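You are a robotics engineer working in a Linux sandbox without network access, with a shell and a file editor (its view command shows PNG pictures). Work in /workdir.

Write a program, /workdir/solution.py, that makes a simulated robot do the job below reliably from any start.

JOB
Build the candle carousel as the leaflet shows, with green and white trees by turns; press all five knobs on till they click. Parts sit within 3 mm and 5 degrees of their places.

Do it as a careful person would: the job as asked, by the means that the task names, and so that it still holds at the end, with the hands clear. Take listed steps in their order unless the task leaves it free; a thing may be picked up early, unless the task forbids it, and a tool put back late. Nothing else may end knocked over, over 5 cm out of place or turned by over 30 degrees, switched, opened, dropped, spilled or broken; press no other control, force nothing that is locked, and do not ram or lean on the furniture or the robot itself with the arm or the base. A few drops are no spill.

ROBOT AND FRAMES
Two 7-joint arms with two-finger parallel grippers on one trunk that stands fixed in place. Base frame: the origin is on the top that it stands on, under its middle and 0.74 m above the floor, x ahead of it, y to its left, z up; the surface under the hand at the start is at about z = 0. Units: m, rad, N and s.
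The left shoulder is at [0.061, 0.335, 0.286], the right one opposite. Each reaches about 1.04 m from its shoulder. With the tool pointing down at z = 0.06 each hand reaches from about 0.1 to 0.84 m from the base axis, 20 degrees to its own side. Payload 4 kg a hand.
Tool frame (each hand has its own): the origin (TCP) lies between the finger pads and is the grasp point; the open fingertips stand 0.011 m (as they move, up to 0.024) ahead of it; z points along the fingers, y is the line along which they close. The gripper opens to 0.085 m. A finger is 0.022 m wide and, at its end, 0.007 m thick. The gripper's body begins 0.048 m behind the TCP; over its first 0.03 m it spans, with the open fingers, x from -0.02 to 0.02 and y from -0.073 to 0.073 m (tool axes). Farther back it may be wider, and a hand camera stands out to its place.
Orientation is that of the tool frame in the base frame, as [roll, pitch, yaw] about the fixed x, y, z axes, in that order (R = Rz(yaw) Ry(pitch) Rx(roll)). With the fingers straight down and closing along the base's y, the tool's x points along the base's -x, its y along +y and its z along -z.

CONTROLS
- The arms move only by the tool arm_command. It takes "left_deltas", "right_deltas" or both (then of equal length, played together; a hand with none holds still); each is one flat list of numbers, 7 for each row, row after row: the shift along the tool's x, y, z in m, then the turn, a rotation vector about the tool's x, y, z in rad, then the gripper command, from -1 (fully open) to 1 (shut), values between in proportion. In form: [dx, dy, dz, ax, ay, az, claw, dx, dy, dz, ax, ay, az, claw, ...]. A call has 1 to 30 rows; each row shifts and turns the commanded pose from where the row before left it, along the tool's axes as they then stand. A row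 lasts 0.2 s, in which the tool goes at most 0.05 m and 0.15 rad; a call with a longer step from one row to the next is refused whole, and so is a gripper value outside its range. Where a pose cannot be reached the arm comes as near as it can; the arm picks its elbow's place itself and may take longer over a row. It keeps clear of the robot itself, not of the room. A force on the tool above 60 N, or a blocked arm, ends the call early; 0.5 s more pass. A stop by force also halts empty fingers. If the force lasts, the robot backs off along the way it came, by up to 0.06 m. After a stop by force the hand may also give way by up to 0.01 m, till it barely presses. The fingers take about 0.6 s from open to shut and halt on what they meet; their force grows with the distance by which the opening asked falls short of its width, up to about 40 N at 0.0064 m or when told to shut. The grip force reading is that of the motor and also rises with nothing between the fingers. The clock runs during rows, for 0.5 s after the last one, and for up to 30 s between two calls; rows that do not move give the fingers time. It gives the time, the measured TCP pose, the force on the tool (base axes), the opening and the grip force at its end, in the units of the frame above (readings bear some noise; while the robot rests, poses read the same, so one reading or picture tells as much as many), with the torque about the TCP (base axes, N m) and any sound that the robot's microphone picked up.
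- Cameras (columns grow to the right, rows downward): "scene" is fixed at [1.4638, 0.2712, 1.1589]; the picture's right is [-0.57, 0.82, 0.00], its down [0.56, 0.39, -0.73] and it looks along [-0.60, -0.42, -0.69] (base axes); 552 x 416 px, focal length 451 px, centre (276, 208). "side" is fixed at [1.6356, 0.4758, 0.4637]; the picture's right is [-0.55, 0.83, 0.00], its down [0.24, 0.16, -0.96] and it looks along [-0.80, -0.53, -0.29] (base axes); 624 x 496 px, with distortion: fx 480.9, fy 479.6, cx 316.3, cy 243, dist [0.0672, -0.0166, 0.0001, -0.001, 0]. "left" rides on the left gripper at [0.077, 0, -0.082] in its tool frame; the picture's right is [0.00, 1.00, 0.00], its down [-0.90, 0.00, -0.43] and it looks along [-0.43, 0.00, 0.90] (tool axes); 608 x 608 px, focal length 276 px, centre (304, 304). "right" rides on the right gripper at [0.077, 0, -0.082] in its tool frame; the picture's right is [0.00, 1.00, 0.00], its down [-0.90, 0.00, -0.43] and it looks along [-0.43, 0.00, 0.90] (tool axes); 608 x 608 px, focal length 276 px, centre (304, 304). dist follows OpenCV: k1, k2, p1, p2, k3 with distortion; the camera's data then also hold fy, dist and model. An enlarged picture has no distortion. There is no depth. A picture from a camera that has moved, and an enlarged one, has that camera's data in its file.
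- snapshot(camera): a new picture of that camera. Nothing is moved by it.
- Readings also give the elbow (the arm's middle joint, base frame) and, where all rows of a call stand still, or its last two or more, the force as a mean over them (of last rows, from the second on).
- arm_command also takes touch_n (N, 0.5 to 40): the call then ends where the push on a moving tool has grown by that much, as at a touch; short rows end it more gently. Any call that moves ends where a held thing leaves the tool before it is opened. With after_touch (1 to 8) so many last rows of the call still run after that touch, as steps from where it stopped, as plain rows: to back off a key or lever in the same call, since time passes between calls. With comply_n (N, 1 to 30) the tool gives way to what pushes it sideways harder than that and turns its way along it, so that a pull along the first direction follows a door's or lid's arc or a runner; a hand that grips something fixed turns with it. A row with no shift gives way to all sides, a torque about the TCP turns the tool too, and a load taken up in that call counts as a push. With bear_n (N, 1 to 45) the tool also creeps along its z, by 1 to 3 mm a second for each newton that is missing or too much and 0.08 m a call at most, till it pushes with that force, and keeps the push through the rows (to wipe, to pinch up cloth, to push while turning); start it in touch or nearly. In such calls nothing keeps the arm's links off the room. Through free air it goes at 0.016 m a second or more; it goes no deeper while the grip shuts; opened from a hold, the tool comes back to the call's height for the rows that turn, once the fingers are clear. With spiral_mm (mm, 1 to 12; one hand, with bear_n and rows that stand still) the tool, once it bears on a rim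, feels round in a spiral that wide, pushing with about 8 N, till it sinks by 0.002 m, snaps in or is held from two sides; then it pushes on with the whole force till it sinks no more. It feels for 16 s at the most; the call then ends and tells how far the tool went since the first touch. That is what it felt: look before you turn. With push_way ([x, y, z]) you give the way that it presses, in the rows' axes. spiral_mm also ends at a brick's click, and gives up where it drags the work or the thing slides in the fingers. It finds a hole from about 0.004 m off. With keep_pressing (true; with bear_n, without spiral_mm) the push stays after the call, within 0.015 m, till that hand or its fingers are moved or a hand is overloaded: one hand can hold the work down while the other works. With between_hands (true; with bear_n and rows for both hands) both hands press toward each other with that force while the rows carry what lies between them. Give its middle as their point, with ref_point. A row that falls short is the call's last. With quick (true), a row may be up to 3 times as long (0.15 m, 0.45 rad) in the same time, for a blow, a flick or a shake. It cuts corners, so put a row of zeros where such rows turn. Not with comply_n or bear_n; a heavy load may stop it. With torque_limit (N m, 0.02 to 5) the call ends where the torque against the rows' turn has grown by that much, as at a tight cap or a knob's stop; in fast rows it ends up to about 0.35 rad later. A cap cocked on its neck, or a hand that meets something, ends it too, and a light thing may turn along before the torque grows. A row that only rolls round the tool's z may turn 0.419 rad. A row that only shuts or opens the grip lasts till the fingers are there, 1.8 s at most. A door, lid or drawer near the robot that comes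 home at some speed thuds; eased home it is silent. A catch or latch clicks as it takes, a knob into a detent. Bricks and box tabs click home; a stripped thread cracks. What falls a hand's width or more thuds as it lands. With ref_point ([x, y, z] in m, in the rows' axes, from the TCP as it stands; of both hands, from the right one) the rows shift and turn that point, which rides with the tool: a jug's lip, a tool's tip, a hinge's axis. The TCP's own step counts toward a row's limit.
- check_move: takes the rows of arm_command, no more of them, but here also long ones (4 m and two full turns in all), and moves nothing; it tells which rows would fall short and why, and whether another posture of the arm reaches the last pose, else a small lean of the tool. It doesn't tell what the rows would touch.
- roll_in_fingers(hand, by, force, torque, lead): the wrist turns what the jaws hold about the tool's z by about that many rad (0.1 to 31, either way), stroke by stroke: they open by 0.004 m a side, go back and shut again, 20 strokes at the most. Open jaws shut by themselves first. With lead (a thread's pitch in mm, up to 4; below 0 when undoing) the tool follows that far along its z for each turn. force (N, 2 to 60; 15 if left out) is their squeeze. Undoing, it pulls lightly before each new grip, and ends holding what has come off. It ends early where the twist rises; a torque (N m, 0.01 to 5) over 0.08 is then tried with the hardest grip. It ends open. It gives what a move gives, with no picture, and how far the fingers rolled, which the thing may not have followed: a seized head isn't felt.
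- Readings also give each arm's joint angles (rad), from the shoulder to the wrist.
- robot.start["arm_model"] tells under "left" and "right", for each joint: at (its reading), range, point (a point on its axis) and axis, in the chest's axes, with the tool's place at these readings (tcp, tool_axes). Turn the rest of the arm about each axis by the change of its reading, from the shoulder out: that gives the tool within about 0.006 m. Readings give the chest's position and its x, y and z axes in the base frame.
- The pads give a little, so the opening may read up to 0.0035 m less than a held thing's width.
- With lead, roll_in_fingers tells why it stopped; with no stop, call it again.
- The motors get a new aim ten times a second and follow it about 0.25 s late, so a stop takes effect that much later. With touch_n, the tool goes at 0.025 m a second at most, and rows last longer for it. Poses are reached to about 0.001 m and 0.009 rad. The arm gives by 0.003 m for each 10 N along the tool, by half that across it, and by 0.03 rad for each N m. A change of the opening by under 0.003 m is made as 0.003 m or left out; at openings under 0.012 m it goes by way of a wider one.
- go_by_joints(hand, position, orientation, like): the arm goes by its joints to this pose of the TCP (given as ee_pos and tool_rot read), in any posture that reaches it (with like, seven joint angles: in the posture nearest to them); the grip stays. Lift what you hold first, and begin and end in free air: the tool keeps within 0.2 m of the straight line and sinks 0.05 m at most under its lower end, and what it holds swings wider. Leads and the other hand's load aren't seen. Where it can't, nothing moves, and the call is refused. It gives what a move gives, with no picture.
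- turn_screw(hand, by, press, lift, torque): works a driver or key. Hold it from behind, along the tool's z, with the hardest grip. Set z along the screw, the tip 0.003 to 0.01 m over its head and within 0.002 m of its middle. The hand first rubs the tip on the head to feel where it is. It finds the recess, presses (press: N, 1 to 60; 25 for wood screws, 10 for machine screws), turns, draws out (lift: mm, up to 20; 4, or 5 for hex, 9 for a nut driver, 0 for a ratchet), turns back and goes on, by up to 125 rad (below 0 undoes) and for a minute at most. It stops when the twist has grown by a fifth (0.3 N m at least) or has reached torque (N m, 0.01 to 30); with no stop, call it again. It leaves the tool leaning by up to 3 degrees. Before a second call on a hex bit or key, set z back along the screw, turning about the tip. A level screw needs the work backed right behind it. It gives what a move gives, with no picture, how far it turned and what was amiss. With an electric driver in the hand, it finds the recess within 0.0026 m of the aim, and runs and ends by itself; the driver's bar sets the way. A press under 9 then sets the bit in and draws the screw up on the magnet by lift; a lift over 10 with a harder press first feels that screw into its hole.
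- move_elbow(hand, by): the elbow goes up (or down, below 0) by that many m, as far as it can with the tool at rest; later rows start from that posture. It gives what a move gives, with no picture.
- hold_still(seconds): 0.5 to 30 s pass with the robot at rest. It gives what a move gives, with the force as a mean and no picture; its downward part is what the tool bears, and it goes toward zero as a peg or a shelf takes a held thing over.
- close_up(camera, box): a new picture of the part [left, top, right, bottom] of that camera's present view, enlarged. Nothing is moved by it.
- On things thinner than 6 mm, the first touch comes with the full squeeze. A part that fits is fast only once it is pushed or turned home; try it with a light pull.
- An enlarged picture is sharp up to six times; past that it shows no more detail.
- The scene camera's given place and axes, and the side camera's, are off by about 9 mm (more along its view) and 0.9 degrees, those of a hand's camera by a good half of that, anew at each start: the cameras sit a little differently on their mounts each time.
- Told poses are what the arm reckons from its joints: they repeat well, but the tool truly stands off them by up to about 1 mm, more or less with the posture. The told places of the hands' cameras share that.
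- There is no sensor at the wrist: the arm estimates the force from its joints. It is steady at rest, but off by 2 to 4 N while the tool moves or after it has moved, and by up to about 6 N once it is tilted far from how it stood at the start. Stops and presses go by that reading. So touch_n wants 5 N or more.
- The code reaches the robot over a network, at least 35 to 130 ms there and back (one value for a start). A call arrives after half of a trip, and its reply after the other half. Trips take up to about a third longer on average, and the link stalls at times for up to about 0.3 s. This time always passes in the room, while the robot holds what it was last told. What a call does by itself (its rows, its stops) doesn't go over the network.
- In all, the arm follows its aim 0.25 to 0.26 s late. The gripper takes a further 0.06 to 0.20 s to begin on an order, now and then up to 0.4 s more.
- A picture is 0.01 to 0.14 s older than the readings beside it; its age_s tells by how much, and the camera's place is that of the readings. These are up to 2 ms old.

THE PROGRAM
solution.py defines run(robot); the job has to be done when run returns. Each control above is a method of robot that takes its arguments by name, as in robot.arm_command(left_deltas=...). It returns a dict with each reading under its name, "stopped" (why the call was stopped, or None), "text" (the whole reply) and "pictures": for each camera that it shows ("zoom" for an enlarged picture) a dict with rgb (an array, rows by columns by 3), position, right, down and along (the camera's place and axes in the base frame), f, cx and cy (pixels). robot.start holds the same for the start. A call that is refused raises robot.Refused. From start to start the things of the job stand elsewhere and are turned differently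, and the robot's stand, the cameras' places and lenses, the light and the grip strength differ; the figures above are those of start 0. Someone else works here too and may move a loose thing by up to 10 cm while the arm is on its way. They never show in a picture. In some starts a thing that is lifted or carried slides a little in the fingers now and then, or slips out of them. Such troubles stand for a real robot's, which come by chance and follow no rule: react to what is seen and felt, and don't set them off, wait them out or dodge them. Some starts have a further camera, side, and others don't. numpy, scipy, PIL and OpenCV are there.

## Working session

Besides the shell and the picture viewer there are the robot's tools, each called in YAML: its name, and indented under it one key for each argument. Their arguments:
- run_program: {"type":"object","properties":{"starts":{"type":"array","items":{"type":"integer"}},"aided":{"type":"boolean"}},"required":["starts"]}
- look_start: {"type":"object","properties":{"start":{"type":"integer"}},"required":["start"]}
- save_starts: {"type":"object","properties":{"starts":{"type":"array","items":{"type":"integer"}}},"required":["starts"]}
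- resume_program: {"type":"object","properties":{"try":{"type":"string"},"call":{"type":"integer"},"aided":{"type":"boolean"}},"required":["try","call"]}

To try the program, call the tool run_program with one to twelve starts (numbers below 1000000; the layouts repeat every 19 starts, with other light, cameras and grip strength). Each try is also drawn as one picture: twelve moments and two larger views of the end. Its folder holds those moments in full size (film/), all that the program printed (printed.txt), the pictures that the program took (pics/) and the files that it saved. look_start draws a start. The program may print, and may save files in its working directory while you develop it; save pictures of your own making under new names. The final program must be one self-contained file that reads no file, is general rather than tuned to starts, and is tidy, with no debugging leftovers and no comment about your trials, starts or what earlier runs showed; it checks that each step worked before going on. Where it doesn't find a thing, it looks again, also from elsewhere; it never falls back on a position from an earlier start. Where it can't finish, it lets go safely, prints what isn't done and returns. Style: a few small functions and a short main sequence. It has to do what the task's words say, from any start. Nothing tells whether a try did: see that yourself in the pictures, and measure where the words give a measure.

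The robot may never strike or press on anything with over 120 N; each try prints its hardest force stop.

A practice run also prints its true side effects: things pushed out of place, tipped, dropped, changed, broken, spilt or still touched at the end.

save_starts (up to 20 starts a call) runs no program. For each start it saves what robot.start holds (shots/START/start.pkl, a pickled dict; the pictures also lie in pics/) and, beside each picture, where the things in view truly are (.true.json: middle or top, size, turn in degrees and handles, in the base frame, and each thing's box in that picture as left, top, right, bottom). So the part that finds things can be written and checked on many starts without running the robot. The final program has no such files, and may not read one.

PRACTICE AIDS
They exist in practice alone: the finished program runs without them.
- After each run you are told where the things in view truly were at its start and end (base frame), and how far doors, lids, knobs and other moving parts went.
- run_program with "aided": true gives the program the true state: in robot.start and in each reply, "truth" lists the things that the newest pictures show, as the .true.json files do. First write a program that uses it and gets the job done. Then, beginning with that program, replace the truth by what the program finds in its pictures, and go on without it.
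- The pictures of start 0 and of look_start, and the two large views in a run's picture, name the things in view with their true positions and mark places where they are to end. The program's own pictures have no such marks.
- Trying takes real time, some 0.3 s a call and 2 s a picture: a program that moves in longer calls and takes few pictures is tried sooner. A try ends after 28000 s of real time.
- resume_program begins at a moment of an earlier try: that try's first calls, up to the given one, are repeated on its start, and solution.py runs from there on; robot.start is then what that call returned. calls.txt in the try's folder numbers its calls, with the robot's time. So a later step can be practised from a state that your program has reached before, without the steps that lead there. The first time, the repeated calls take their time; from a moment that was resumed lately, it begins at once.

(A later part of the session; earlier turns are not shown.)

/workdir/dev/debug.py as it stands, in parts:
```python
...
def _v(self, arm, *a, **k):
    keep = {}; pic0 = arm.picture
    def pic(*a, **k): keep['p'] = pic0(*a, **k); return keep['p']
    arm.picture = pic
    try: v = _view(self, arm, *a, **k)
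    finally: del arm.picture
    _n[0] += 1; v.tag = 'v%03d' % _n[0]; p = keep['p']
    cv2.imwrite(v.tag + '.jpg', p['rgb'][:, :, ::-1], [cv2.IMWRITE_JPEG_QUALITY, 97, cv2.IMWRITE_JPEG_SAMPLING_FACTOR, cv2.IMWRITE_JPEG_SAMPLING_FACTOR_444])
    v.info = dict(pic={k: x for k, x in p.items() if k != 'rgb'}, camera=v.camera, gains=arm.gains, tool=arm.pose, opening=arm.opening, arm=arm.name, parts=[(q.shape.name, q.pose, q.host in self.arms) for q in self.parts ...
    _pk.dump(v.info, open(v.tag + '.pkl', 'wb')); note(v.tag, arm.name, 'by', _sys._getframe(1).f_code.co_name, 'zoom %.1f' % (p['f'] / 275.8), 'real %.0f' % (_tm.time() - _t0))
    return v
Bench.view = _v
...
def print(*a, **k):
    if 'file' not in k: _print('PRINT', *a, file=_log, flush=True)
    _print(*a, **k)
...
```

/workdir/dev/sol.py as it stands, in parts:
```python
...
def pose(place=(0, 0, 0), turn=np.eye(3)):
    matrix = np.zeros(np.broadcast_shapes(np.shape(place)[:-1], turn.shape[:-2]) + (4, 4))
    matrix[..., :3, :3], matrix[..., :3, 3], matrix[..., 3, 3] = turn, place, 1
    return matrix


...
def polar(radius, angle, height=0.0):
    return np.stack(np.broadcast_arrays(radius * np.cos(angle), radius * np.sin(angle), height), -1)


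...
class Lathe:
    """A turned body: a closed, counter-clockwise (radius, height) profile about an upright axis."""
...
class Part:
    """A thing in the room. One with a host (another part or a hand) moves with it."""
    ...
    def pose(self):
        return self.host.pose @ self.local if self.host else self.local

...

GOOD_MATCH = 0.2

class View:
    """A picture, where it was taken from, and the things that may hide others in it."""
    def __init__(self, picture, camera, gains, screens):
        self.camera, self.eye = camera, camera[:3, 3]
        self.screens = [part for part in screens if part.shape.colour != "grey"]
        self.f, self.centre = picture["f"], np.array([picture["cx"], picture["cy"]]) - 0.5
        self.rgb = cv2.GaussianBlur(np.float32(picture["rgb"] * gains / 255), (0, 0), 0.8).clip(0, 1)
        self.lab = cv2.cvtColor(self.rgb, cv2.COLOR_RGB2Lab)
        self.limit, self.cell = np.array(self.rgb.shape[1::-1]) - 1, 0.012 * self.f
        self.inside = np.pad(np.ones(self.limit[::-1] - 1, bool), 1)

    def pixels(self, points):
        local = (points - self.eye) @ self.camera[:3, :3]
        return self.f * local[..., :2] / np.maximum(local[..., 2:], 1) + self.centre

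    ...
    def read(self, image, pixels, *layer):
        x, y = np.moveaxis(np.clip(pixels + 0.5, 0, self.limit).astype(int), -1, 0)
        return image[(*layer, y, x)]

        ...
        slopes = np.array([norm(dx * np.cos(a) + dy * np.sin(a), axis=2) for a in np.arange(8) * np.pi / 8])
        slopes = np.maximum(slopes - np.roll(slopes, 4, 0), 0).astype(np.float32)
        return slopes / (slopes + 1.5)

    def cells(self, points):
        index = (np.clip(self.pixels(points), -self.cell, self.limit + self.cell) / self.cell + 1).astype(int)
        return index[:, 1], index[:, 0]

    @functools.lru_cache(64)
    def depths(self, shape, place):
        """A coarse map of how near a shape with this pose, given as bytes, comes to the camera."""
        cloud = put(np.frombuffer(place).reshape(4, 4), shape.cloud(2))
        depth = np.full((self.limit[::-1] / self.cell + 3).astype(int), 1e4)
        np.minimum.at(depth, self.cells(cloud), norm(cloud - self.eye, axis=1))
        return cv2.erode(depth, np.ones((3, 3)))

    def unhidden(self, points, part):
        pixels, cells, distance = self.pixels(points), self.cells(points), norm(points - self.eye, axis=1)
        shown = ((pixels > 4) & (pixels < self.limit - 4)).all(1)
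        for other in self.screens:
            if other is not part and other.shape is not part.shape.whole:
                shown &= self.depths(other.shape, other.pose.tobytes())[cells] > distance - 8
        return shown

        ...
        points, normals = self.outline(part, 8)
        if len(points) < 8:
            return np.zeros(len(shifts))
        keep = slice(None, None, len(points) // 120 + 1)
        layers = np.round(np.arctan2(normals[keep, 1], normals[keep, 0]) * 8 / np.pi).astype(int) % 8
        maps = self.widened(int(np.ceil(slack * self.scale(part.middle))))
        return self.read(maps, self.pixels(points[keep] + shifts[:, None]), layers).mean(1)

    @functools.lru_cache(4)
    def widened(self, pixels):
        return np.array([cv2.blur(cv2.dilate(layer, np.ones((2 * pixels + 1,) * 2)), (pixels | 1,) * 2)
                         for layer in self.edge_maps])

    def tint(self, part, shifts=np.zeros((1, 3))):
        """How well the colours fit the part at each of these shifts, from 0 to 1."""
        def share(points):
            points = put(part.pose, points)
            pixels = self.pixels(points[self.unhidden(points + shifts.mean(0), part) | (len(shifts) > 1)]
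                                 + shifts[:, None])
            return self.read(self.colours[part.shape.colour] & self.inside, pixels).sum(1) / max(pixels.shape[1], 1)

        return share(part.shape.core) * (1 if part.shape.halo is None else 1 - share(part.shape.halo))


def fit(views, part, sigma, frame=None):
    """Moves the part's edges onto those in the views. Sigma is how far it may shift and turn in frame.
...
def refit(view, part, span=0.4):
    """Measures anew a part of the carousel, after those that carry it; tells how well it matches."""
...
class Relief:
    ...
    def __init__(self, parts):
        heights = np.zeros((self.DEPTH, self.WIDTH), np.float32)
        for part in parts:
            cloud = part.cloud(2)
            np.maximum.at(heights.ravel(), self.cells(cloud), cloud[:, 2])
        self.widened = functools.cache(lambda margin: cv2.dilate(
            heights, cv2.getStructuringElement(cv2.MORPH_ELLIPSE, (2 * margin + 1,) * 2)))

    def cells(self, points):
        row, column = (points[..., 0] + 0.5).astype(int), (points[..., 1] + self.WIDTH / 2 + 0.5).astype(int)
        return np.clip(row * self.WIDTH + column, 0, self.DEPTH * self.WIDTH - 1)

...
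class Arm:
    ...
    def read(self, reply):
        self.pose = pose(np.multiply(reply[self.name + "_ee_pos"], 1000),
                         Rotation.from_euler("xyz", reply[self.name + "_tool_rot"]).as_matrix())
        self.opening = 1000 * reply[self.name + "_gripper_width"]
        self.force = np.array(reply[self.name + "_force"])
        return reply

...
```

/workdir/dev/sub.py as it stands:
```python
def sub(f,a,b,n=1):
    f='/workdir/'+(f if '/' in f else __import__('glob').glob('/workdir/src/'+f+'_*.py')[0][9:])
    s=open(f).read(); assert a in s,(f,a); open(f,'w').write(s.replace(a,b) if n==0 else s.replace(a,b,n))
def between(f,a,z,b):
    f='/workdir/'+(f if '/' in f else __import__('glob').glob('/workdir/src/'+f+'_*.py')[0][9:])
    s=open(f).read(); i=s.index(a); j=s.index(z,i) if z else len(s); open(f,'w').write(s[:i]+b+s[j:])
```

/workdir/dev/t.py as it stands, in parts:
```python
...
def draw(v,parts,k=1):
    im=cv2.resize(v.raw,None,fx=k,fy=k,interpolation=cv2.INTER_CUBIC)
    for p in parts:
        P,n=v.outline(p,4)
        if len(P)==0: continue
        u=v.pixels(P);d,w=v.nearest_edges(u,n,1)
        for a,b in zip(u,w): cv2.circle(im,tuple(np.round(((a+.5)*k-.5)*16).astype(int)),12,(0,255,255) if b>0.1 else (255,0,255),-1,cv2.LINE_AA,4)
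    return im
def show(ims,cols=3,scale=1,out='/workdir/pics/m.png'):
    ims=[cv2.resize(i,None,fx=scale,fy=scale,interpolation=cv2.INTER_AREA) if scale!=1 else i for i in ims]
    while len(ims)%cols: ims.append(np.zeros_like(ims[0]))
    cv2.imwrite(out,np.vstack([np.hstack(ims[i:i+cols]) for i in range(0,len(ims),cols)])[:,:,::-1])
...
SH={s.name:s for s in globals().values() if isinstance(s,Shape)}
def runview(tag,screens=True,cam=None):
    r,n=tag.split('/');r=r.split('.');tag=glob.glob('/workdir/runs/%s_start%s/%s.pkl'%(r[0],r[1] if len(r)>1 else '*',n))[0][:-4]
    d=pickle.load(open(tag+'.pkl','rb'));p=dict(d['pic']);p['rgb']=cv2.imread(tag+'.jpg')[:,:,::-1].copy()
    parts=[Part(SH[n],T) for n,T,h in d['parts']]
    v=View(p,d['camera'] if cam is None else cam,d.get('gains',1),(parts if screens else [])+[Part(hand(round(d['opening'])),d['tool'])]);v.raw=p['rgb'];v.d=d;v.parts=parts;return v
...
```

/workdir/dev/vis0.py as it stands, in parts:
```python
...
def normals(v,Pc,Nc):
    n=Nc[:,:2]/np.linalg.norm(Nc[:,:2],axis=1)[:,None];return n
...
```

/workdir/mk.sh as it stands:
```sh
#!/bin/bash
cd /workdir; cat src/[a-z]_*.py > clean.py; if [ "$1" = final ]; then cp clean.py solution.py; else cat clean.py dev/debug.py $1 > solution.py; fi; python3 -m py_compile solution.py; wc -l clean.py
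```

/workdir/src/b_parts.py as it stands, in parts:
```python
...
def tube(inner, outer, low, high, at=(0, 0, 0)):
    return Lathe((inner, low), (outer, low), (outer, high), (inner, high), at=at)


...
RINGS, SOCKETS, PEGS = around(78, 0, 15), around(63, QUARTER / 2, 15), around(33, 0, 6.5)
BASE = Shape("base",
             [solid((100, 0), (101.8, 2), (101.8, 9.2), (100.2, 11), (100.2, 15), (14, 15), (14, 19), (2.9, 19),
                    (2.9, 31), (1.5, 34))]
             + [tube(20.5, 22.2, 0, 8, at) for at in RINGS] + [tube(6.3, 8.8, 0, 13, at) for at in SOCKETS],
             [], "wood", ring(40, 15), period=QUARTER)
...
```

View /workdir/pics/m.png

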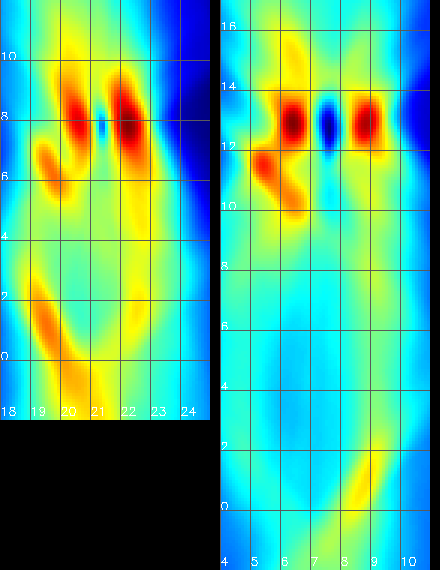

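```bash
cd /workdir && PYTHONPATH=dev python3 - <<'EOF'
from sub import *
sub('b','''             + [tube(20.5, 22.2, 0, 8, at) for at in RINGS] + [tube(6.3, 8.8, 0, 13, at) for at in SOCKETS],''',
'''             + [Lathe((19.65, 0), (22.3, 0), (22.3, 8), (20.6, 8), (19.65, 6.4), at=at) for at in RINGS]
             + [Lathe((5.4, 0), (8.75, 0), (8.75, 12.9), (6.4, 12.9), (5.4, 11.5), at=at) for at in SOCKETS],''')
sub('c','''        self.inside = np.pad(np.ones(self.limit[::-1] - 1, bool), 1)
''','''        self.inside = np.pad(np.ones(self.limit[::-1] - 1, bool), 1)
        self.depth_maps, self.wide_maps = {}, {}
''')
between('c','''    @functools.lru_cache(64)''','''    def unhidden(''','''    def depths(self, part):
        """A coarse map of how near the part comes to the camera."""
        key = part.shape, part.pose.tobytes()
        if key not in self.depth_maps:
            cloud, depth = part.cloud(2), np.full((self.limit[::-1] / self.cell + 3).astype(int), 1e4, np.float32)
            np.minimum.at(depth, self.cells(cloud), np.float32(norm(cloud - self.eye, axis=1)))
            self.depth_maps[key] = cv2.erode(depth, np.ones((3, 3)))
        return self.depth_maps[key]

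''')
sub('c','self.depths(other.shape, other.pose.tobytes())[cells]','self.depths(other)[cells]')
between('c','''    @functools.lru_cache(4)''','''    def tint(''','''    def widened(self, pixels):
        if pixels not in self.wide_maps:
            wide = [cv2.dilate(layer, np.ones((2 * pixels + 1,) * 2)) for layer in self.edge_maps]
            self.wide_maps = {pixels: np.array([cv2.blur(layer, (pixels | 1,) * 2) for layer in wide])}
        return self.wide_maps[pixels]

''')
sub('d','''        heights = np.zeros((self.DEPTH, self.WIDTH), np.float32)
        for part in parts:
            cloud = part.cloud(2)
            np.maximum.at(heights.ravel(), self.cells(cloud), cloud[:, 2])''','''        heights = np.zeros((self.DEPTH, self.WIDTH), np.float32)
        for part in parts:
            cloud = part.cloud(2)
            np.maximum.at(heights.ravel(), self.cells(cloud), np.float32(cloud[:, 2]))''')
sub('dev/debug.py',"'real %.0f' % (_tm.time() - _t0))\n    return v","'real %.0f' % (_tm.time() - _t0), 'MB', __import__('resource').getrusage(0).ru_maxrss // 1024)\n    return v")
EOF
cd dev; cat > reg.py <<'EOF'
from t import *
import re,sol,collections,resource
from multiprocessing import Pool
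def cases(run,s):
    log=open('/workdir/runs/%s_start%d/log.txt'%(run,s)).read()
    return [('%s.%d/%s'%(run,s,t),by) for t,by in re.findall(r'(v\d+) \w+ by (sight|close_views|reach_around)',log)]
def variant(k,norml):
    def ne(self, pixels, normals, spread):
        steps = np.arange(-3 * spread - 3, 3 * spread + 3.1, 0.5)
        spots = (pixels[:, None] + normals[:, None] * steps[:, None]).astype(np.float32)
        sideways = (normals[:, None, ::-1] * (1, -1)).astype(np.float32)
        across = sum(cv2.remap(self.lab, spots + k * sideways, None, cv2.INTER_LINEAR,borderMode=cv2.BORDER_REPLICATE) for k in range(-2, 3))
        slope = norm(across[:, 4:] - across[:, :-4], axis=2) / 10
        if norml: slope=slope*(50+norml)/(across[...,0].mean(1,keepdims=True)/5+norml)
        before, here, after, steps = slope[:, :-2], slope[:, 1:-1], slope[:, 2:], steps[3:-3]
        peaks = (here >= before) & (here >= after)
        offsets = steps + peaks * 0.25 * (before - after) / np.minimum(before - 2 * here + after, -1e-6)
        clarity = peaks * (here / (here + k)) ** 2 * np.exp(-0.5 * (offsets / spread) ** 2)
        best = np.arange(len(pixels)), clarity.argmax(1)
        return offsets[best], clarity[best]
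    return ne
VAR=[(2,0),(2,10),(1.3,10),(1,30)]
def one(c):
    tag,by=c;v=runview(tag);out=[];rng=np.random.default_rng(0)
    for n,B,T,m in v.d['fits']:
        if n=='base' and len(v.d['fits'])>2: continue
        if n=="pillar's tip" and by!='sight': continue
        if m<0.1 and n!="pillar's tip": continue
        me=[q for q in v.screens if q.shape.name==n and norm(q.pose[:3,3]-T[:3,3])<12]
        p=me[0] if me else Part(SH[n],T)
        row=[]
        for var in VAR:
            View.nearest_edges=variant(*var)
            p.pose=T.copy();g=fit([v],p,(1,1,.01,.002,.002,.02),pose(T[:3,3]))[0];G=p.pose
            p.pose=pose(polar(9,rng.uniform(0,6.3)))@T;b=fit([v],p,(1,1,.01,.002,.002,.02),pose(T[:3,3]))[0]
            if norm(p.pose[:3,3]-G[:3,3])<2: b=0
            row.append((g,b));p.pose=G
        out.append((n+' '+by[:5],tag,row))
    return out
if __name__=='__main__':
    cs=[c for s in (1,3,6,7,8) for c in cases('019',s)][::2]
    res=sum(Pool(2).map(one,cs),[])
    by=collections.defaultdict(list)
    for n,t,r in res: by[n].append(r)
    for n in sorted(by):
        a=np.array(by[n]);print('%-22s %3d'%(n,len(a)),' | '.join('%.2f %.2f bad %.2f'%(a[:,k,0].min(),np.median(a[:,k,0]),a[:,k,1].max()) for k in range(len(VAR))))
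EOF
time python3 reg.py
```

```text
base close              19 0.31 0.44 bad 0.13 | 0.41 0.49 bad 0.13 | 0.49 0.57 bad 0.19 | 0.51 0.60 bad 0.20
base sight              41 0.12 0.35 bad 0.11 | 0.16 0.42 bad 0.15 | 0.20 0.49 bad 0.14 | 0.21 0.52 bad 0.16
candle close             7 0.54 0.59 bad 0.12 | 0.57 0.65 bad 0.13 | 0.63 0.70 bad 0.17 | 0.66 0.72 bad 0.27
candle reach            11 0.13 0.55 bad 0.08 | 0.17 0.62 bad 0.13 | 0.20 0.68 bad 0.16 | 0.21 0.70 bad 0.17
candle sight            26 0.49 0.53 bad 0.09 | 0.55 0.63 bad 0.14 | 0.61 0.71 bad 0.18 | 0.64 0.73 bad 0.19
fan close                1 0.34 0.34 bad 0.05 | 0.38 0.38 bad 0.07 | 0.45 0.45 bad 0.13 | 0.48 0.48 bad 0.13
fan reach                1 0.54 0.54 bad 0.06 | 0.61 0.61 bad 0.10 | 0.67 0.67 bad 0.17 | 0.68 0.68 bad 0.18
fan sight                2 0.30 0.32 bad 0.05 | 0.35 0.35 bad 0.08 | 0.41 0.42 bad 0.11 | 0.43 0.45 bad 0.11
green tree close         2 0.44 0.46 bad 0.06 | 0.57 0.57 bad 0.11 | 0.64 0.64 bad 0.15 | 0.64 0.64 bad 0.15
green tree reach         2 0.45 0.48 bad 0.05 | 0.54 0.57 bad 0.09 | 0.60 0.63 bad 0.13 | 0.62 0.65 bad 0.13
green tree sight         8 0.41 0.45 bad 0.06 | 0.53 0.57 bad 0.16 | 0.58 0.62 bad 0.20 | 0.57 0.62 bad 0.22
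knob close               4 0.51 0.54 bad 0.21 | 0.58 0.60 bad 0.23 | 0.65 0.68 bad 0.24 | 0.68 0.71 bad 0.16
knob reach              11 0.37 0.43 bad 0.05 | 0.46 0.55 bad 0.10 | 0.53 0.63 bad 0.20 | 0.54 0.65 bad 0.18
knob sight               4 0.57 0.64 bad 0.15 | 0.61 0.67 bad 0.14 | 0.66 0.72 bad 0.25 | 0.67 0.74 bad 0.32
pillar close            10 0.27 0.35 bad 0.09 | 0.32 0.40 bad 0.11 | 0.39 0.48 bad 0.21 | 0.41 0.50 bad 0.29
pillar reach            11 0.42 0.47 bad 0.17 | 0.50 0.54 bad 0.15 | 0.58 0.60 bad 0.23 | 0.60 0.62 bad 0.29
pillar sight            10 0.22 0.34 bad 0.08 | 0.24 0.37 bad 0.11 | 0.30 0.45 bad 0.30 | 0.34 0.48 bad 0.28
pillar's tip sight       4 0.36 0.41 bad 0.02 | 0.43 0.46 bad 0.14 | 0.51 0.54 bad 0.20 | 0.54 0.57 bad 0.16
roof close               6 0.30 0.36 bad 0.07 | 0.31 0.39 bad 0.24 | 0.38 0.46 bad 0.23 | 0.41 0.49 bad 0.32
roof sight               7 0.27 0.41 bad 0.08 | 0.26 0.43 bad 0.12 | 0.33 0.51 bad 0.16 | 0.38 0.55 bad 0.47
spindle close            1 0.45 0.45 bad 0.08 | 0.48 0.48 bad 0.15 | 0.57 0.57 bad 0.07 | 0.60 0.60 bad 0.14
top knob sight           1 0.57 0.57 bad 0.09 | 0.62 0.62 bad 0.10 | 0.70 0.70 bad 0.18 | 0.74 0.74 bad 0.13
turntable close         12 0.35 0.42 bad 0.10 | 0.44 0.49 bad 0.14 | 0.53 0.58 bad 0.16 | 0.56 0.60 bad 0.19
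turntable reach          6 0.47 0.52 bad 0.17 | 0.49 0.54 bad 0.12 | 0.58 0.62 bad 0.14 | 0.62 0.66 bad 0.17
turntable sight         13 0.33 0.40 bad 0.07 | 0.36 0.46 bad 0.10 | 0.45 0.55 bad 0.15 | 0.50 0.59 bad 0.18
white tree close         8 0.32 0.34 bad 0.05 | 0.38 0.41 bad 0.15 | 0.45 0.48 bad 0.14 | 0.48 0.50 bad 0.18
white tree reach         8 0.24 0.35 bad 0.07 | 0.32 0.41 bad 0.09 | 0.41 0.48 bad 0.11 | 0.44 0.52 bad 0.18
white tree sight         2 0.43 0.44 bad 0.07 | 0.51 0.51 bad 0.18 | 0.56 0.56 bad 0.12 | 0.57 0.58 bad 0.13
real	0m38.119s
user	1m13.012s
sys	0m0.285s
```

```bash
cd /workdir && PYTHONPATH=dev python3 - <<'EOF'
from sub import *
sub('c','''        slope = norm(across[:, 4:] - across[:, :-4], axis=2) / 10
''','''        light = across[..., 0].mean(1, keepdims=True) + 50
        slope = 35 * norm(across[:, 4:] - across[:, :-4], axis=2) / light
''')
sub('c','GOOD_MATCH = 0.2','GOOD_MATCH = 0.22')
EOF
cd dev; cat > q6.py <<'EOF'
from reg import *
lo=[]
for s in (3,6):
  for tag,by in cases('019',s):
    if by!='sight': continue
    v=runview(tag)
    if v.d['fits'][0][0]!='candle': continue
    b=[q for q in v.screens if q.shape is BASE][0]
    tr=[t for t in v.d['truth'] if 'base' in t['name']][0]['centre']
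    b.pose=pose((tr[0]*1e3-b.pose[0,3],tr[1]*1e3-b.pose[1,3],0))@b.pose;T=b.pose.copy()
    m=refit(v,b);print(tag,'%.2f'%m,(b.pose-T)[:2,3],end='; ');lo.append((m,draw(v,[b])))
lo.sort(key=lambda x:x[0]);show([x[1] for x in lo[:2]],2,.8)
EOF
python3 q6.py; echo; grep -h "search" ../runs/019_start8/log.txt | grep " knob\|tree" | sed 's/tilt.*//' | awk '{print $3,$4,$5,$6,$7,$8,$9,$10,$11,$12,$13}' | tail -14
```

```text
019.3/v052 0.48 [1.14 0.84]; 019.3/v055 0.44 [-0.11  0.14]; 019.3/v058 0.43 [ 0.31 -0.04]; 019.3/v065 0.39 [ 0.13 -0.03]; 019.3/v072 0.42 [ 0.15 -0.07]; 019.3/v079 0.42 [ 0.4  -0.01]; 019.3/v086 0.41 [ 0.55 -0.07]; 019.3/v093 0.39 [ 0.33 -0.18]; 019.6/v057 0.44 [ 0.02 -0.  ]; 019.6/v058 0.44 [ 0.3  -0.05]; 019.6/v059 0.44 [ 0.02 -0.1 ]; 019.6/v066 0.44 [0.33 0.1 ]; 019.6/v067 0.44 [ 0.1  -0.02]; 019.6/v068 0.44 [0.32 0.02]; 019.6/v075 0.44 [0.28 0.02]; 019.6/v076 0.43 [ 0.39 -0.22]; 019.6/v077 0.44 [ 0.13 -0.25]; 019.6/v084 0.43 [ 0.34 -0.06]; 019.6/v087 0.42 [ 0.1  -0.05]; 019.6/v088 0.44 [-0.19  0.03]; 019.6/v091 0.43 [ 0.   -0.33]; 019.6/v094 0.41 [ 0.24 -0.34]; 019.6/v101 0.41 [ 0.36 -0.12]; 019.6/v108 0.42 [ 0.25 -0.32]; 019.6/v115 0.41 [ 0.09 -0.32]; 019.6/v122 0.41 [ 0.16 -0.12]; 019.6/v129 0.41 [ 0.3  -0.22]; 
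v078 knob m 0.64 tint 1.00 [669.0, -135.2, 6.0]  
v078 knob m 0.62 tint 1.00 [671.8, -353.7, 6.0]  
v078 knob m 0.60 tint 1.00 [671.7, -220.6, 6.0]  
v078 knob m 0.57 tint 1.00 [672.5, -269.9, 6.0]  
v084 top knob m 0.49 tint 1.00 [638.3, 378.5, 18.1] 
v085 knob m 0.64 tint 1.00 [669.7, -135.4, 6.0]  
v085 knob m 0.62 tint 1.00 [672.1, -353.3, 6.0]  
v085 knob m 0.61 tint 1.00 [672.0, -220.1, 6.0]  
v085 knob m 0.58 tint 1.00 [672.8, -269.4, 6.0]  
v090 top knob m 0.47 tint 1.00 [637.9, 378.6, 18.1] 
v091 knob m 0.59 tint 1.00 [671.9, -353.9, 6.0]  
v091 knob m 0.59 tint 1.00 [671.9, -220.8, 6.0]  
v091 knob m 0.58 tint 1.00 [675.3, -187.2, 6.0]  
v091 knob m 0.57 tint 1.00 [672.7, -270.0, 6.0]  
```

View /workdir/pics/m.png

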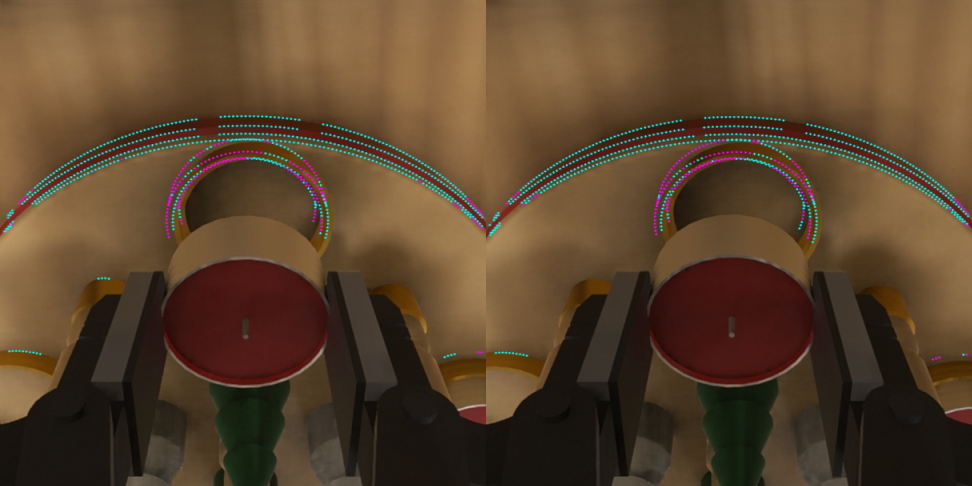

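```bash
cd /workdir; ./mk.sh; wc -l src/*; cat src/a_geom.py src/b_parts.py
```

```text
1179 clean.py
  191 src/a_geom.py
  105 src/b_parts.py
  223 src/c_vision.py
  130 src/d_plan.py
   89 src/e_arm.py
  155 src/f_bench.py
  286 src/g_work.py
 1179 total
"""Builds the candle carousel. Lengths are in mm, angles in rad, poses are 4 x 4 matrices."""
import functools
import itertools

import cv2
import numpy as np
from numpy.linalg import inv, norm
from scipy.optimize import least_squares
from scipy.spatial.transform import Rotation

UP = np.array([0.0, 0.0, 1.0])
QUARTER = np.pi / 2


class Trouble(Exception):
    """A step did not work out."""


# ---------------------------------------------------------------- geometry

def pose(place=(0, 0, 0), turn=np.eye(3)):
    matrix = np.zeros(np.broadcast_shapes(np.shape(place)[:-1], turn.shape[:-2]) + (4, 4))
    matrix[..., :3, :3], matrix[..., :3, 3], matrix[..., 3, 3] = turn, place, 1
    return matrix


def twist(x):
    return pose(x[:3], Rotation.from_rotvec(x[3:]).as_matrix())


def untwist(matrix):
    return np.r_[matrix[:3, 3], Rotation.from_matrix(matrix[:3, :3]).as_rotvec()]


def spun(angle, place=(0, 0, 0)):
    return twist([*place, 0, 0, angle])


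def raised(matrix, height):
    return pose(np.multiply.outer(height, UP)) @ matrix


def put(matrix, points):
    return points @ matrix[..., :3, :3].swapaxes(-1, -2) + matrix[..., None, :3, 3]


def unit(vectors):
    return vectors / np.maximum(norm(vectors, axis=-1, keepdims=True), 1e-9)


def polar(radius, angle, height=0.0):
    return np.stack(np.broadcast_arrays(radius * np.cos(angle), radius * np.sin(angle), height), -1)


def wrapped(angle, period=2 * np.pi):
    return (angle + period / 2) % period - period / 2


def line(a, b, step):
    return np.linspace(a, b, int(np.ceil(norm(np.subtract(b, a)) / step)) + 1)


def circle(radius, step):
    return np.linspace(0, 2 * np.pi, int(2 * np.pi * radius / step) + 6, endpoint=False)


def grid(*axes):
    return np.stack(np.meshgrid(*axes, indexing="ij"), -1).reshape(-1, len(axes)).astype(float)


def plate(half, height):
    return np.array([(x * half, y * half, height) for x, y in ((1, 1), (-1, 1), (-1, -1), (1, -1))])


def box(*spans):
    corners = grid(*spans)
    return [corners[list(side)] for side in
            ((0, 1, 3, 2), (4, 5, 7, 6), (0, 1, 5, 4), (2, 3, 7, 6), (0, 2, 6, 4), (1, 3, 7, 5))]


class Lathe:
    """A turned body: a closed, counter-clockwise (radius, height) profile about an upright axis."""

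    def __init__(self, *profile, at=(0, 0, 0)):
        foot = min(height for _, height in profile)
        self.profile, self.at = np.array(profile, float) - (0, foot), at + foot * UP
        self.sides = np.roll(self.profile, -1, 0) - self.profile
        self.normals = unit(self.sides[:, ::-1] * (1, -1))
        section = np.zeros((self.profile.max(0)[::-1] * 10 + 4).astype(int), np.uint8)
        cv2.fillPoly(section, [np.round(self.profile * 10).astype(np.int32)], 1)
        self.section = cv2.erode(section, np.ones((3, 3))) > 0

    def cloud(self, step):
        rings = np.vstack([line(a, a + side, step) for a, side in zip(self.profile, self.sides)
                           if a[0] or side[0]])
        return self.at + np.vstack([polar(r, circle(r, step), z) for r, z in rings])

    def edges(self, eye, step):
        """Yields points and tangents of the creases and silhouettes that face the eye."""
        eye = eye - self.at
        distance, bearing = max(norm(eye[:2]), 1e-6), np.arctan2(eye[1], eye[0])
        for (r, z), side, before, after in zip(self.profile, self.sides, np.roll(self.normals, 1, 0),
                                               self.normals):
            if r == 0:
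                continue
            angle = circle(r, step)
            facing = [n[0] * (distance * np.cos(angle - bearing) - r) + n[1] * (eye[2] - z) > 0
                      for n in (before, after)]
            convex, sharp = before[0] * after[1] > before[1] * after[0], before @ after < 0.8
            angle = angle[(facing[0] != facing[1]) & convex | facing[0] & facing[1] & sharp]
            yield self.at + polar(r, angle, z), polar(1, angle + QUARTER)
            if side[1] > 0:
                flank = line((r, z), (r, z) + side, step)[1:-1]
                cosine = (flank @ after - after[1] * eye[2]) / (after[0] * distance)
                flank, spread = flank[abs(cosine) < 1], np.arccos(cosine[abs(cosine) < 1])
                for angle in (bearing + spread, bearing - spread):
                    yield self.at + polar(flank[:, 0], angle, flank[:, 1]), polar(side[0], angle, side[1])

    def holds(self, points):
        points = (points - self.at) * 10 + (0, 0, 0.5)
        row = np.clip(points[..., 2].astype(int), -1, len(self.section) - 1)
        column = np.minimum(np.hypot(points[..., 0], points[..., 1]) + 0.5, self.section.shape[1] - 1)
        return self.section[row, column.astype(int)]


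class Shape:
    """A rigid thing made of turned bodies and flat four-sided faces; its foot is at the origin."""

    def __init__(self, name, lathes, faces, colour=None, core=None, halo=None, crisp=None, grip=None,
                 period=0.0, lies=(), whole=None):
        self.name, self.lathes, self.faces = name, lathes, faces
        self.colour, self.core, self.halo = colour, core, halo  # the core shows this colour, the halo does not
        self.crisp = crisp or faces  # polygons whose edges show
        self.grip = grip  # width, lowest place of the fingertips, zone of the axis for the pads
        self.period = period  # turn about the axis that leaves it looking the same; 0 if round
        self.lies = lies  # tilts at which it rests on its side
        self.whole = whole  # the shape that this one is a piece of
        points = self.cloud(3)
        self.middle = UP * points[:, 2].max() / 2
        self.size = norm(points - self.middle, axis=1).max()

    @functools.cache
    def cloud(self, step):
        clouds = [lathe.cloud(step) for lathe in self.lathes]
        for a, b, c, d in self.faces:
            near = line(a, b, step)
            clouds += [line(p, q, step) for p, q in zip(near, np.linspace(d, c, len(near)))]
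        return np.vstack(clouds)

    def edges(self, eye, step):
        """Points and tangents of the edges that an eye at this place sees."""
        found = [edge for lathe in self.lathes for edge in lathe.edges(eye, step)]
        for face in self.crisp:
            for a, b in zip(face, np.roll(face, -1, 0)):
                points = line(a, b, step)[1:-1]
                found.append((points, np.tile(b - a, (len(points), 1))))
        points, tangents = (np.vstack(x) for x in zip(*found))
        rays = points[:, None] + unit(eye - points)[:, None] * np.geomspace(0.7, 150, 36)[:, None]
        shown = np.ones(len(points), bool)
        for lathe in self.lathes:
            shown &= ~lathe.holds(rays).any(1)
        return points[shown], unit(tangents[shown])


class Part:
    """A thing in the room. One with a host (another part or a hand) moves with it."""

    def __init__(self, shape, place, host=None):
        self.shape = shape
        self.attach(host, place)

    def attach(self, host, place):
        self.host = host
        self.pose = place

    @property
    def pose(self):
        return self.host.pose @ self.local if self.host else self.local

    @pose.setter
    def pose(self, place):
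        self.local = inv(self.host.pose) @ place if self.host else place

    @property
    def middle(self):
        return put(self.pose, self.shape.middle)[0]

    def cloud(self, step):
        return put(self.pose, self.shape.cloud(step))


# ---------------------------------------------------------------- the kit

def tube(inner, outer, low, high, at=(0, 0, 0)):
    return Lathe((inner, low), (outer, low), (outer, high), (inner, high), at=at)


def solid(*outline, at=(0, 0, 0)):
    return Lathe((0, outline[0][1]), *outline, (0, outline[-1][1]), at=at)


def ring(radius, height):
    return polar(radius, np.arange(16) * np.pi / 8, height)


def around(radius, first=0.0, height=0.0):
    return polar(radius, first + QUARTER * np.arange(4), height)


def border(corners, scale):
    """Points along a polygon that is scaled about its middle."""
    corners = corners.mean(0) + scale * (corners - corners.mean(0))
    return np.vstack([line(corners[k - 1], corners[k], 35)[1:] for k in range(4)])


def tray(name, half):
    outer, inner = plate(half, 12), plate(half - 5, 12)
    rim = [np.array([outer[k - 1], outer[k], inner[k], inner[k - 1]]) for k in range(4)]
    return Shape(name, [], [plate(half - 5, 6), *rim], "grey", border(outer, 0.95), border(outer, 1.08), [outer],
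                 period=QUARTER)


def leaflet():
    sheet = np.array([(0, -210, 4), (0, 210, 4), (-148, 210, 261), (-148, -210, 261)])
    return Shape("leaflet", [], [sheet], "white", border(sheet, 0.88), border(sheet, 1.12), period=2 * np.pi)


def tree(colour):
    body = solid((12, 0), (12, 13.3), (7, 25.3), (9.85, 25.3), (4.5, 37.4), (7, 37.4), (0.7, 53))
    return Shape(colour + " tree", [body], [], colour, np.vstack([ring(8, 8), ring(4, 28)]),
                 grip=(24, 3, 0, 13), lies=(100,))


def fan():
    blade = np.array([(13, -3.3, 6.8), (68.7, -12.6, 3.3), (73.9, 0, 8), (68.7, 12.6, 12.7), (13, 3.3, 9.2)])
    blades = [put(spun(k * np.pi / 4), blade) for k in range(8)]
    return Shape("fan", [tube(3, 13, 0, 24)], [blade[[0, 1, 3, 4]] for blade in blades], "red", ring(9, 24),
                 crisp=blades, grip=(26, 14, 13, 24), period=np.pi / 4)


RINGS, SOCKETS, PEGS = around(78, 0, 15), around(63, QUARTER / 2, 15), around(33, 0, 6.5)
BASE = Shape("base",
             [solid((100, 0), (101.8, 2), (101.8, 9.2), (100.2, 11), (100.2, 15), (14, 15), (14, 19), (2.9, 19),
                    (2.9, 31), (1.5, 34))]
             + [Lathe((19.65, 0), (22.3, 0), (22.3, 8), (20.6, 8), (19.65, 6.4), at=at) for at in RINGS]
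             + [Lathe((5.4, 0), (8.75, 0), (8.75, 12.9), (6.4, 12.9), (5.4, 11.5), at=at) for at in SOCKETS],
             [], "wood", ring(40, 15), period=QUARTER)
TURNTABLE = Shape("turntable",
                  [solid((50, 0), (50, 6.5), (9, 6.5), (9, 18), (7, 24), (7, 70), (4.45, 75), (4.45, 122.4),
                         (2.45, 122.4), (2.45, 153.5), (1.5, 156))]
                  + [solid((2.95, 0), (2.95, 6.5), (1.9, 8.5), at=at) for at in PEGS],
                  [], "wood", ring(42, 6.5), grip=(9, 100, 100, 122), period=QUARTER)
GREEN_TREE, WHITE_TREE = tree("green"), tree("white")
PILLAR = Shape("pillar",
               [solid((4, 0), (5, 1), (5, 10.5), (7.5, 10.5), (7.5, 18), (5.75, 21.3), (7.5, 24.3), (7.5, 80),
                      (5.75, 83), (7.5, 86), (7.5, 96), (3.8, 96), (3.8, 108), (2, 111))],
               [], "wood", np.vstack([ring(4, z) for z in (30, 55, 90)]), grip=(15, 62, 62, 96), lies=(90,))
HOLDER = Shape("holder", [tube(6, 10, 0, 11)], [], "grey")
CANDLE = Shape("candle",
               [Lathe((0, 0), (17.6, 0), (19, 1), (19, 17), (18.3, 17), (18.3, 15.3), (0, 15.3))],
               [], "red", ring(14, 15.3), grip=(38, 9.5, 1, 17))
ROOF = Shape("roof",
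             [tube(5.66, 13, 6, 20)] + [solid((5, 5.99), (5, 6), at=at) for at in around(63, QUARTER / 2)],
             [plate(57, 6)], "red", ring(9.5, 20), grip=(26, 8, 6, 20), period=QUARTER)
PILLAR_TIP = Shape("pillar's tip", [solid((3.8, 0), (3.8, 6), (2, 9))], [], whole=PILLAR)
SPINDLE = Shape("spindle", [solid((4.45, -8), (4.45, 0), (2.45, 0), (2.45, 31.1), (1.5, 33.6))], [],
                whole=TURNTABLE)
KNOB = Shape("knob", [solid((9, 0), (9, 10), (8.5, 14), (7.5, 16.2), (6, 18), (3, 20), (0.5, 20.5))],
             [], "red", np.vstack([ring(6, 5), ring(5, 14)]), ring(17, 10), grip=(18, 2, 0, 11), lies=(90,))
FAN = fan()
TOP_KNOB = Shape("top knob", [solid((9, 0), (9, 10), (5, 16.3), (0.8, 31.2))],
                 [], "wood", np.vstack([ring(6, 5), ring(2, 18)]), grip=(18, 2, 0, 10), lies=(90, 111))
SMALL_TRAY, LARGE_TRAY, LEAFLET = tray("small tray", 134), tray("large tray", 145), leaflet()


def fingertip(opening):
    """How far the fingertips stand ahead of the grasp point."""
    return min(24.0, np.sqrt(57.1 ** 2 - (opening / 2 - 5) ** 2) - 32)


@functools.cache
def hand(opening):
    """The hand with its cameras and wrist, in the tool frame."""
    tip, gap = fingertip(opening), opening / 2
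    faces = (box((-19, 19), np.array((-1, 1)) * max(gap + 33, 66), (-101, tip - 66))
             + box((-55, -30), (-18, 18), (-120, -82)) + box((30, 64), (-12, 12), (-125, -97))
             + box((64, 103), (-20, 20), (-120, -73)) + box((0, 81), (-47, 47), (-160, -137)))
    for side in (-1, 1):
        faces += (box((-11, 11), (side * gap, side * (gap + 7)), (tip - 38, tip))
                  + box((-8, 8), (side * (gap + 7), side * (gap + 14.5)), (tip - 45, tip - 5))
                  + box((-15, 15), (side * (gap + 2), side * (gap + 33)), (tip - 66, tip - 40))
                  + box((-15, 15), (side * (gap + 33), side * max(gap + 33, 54)), (tip - 66, tip - 52)))
    wrist = solid((50, -360), (50, -250), (39, -200), (39, -101))
    return Shape("hand", [wrist], faces)
```

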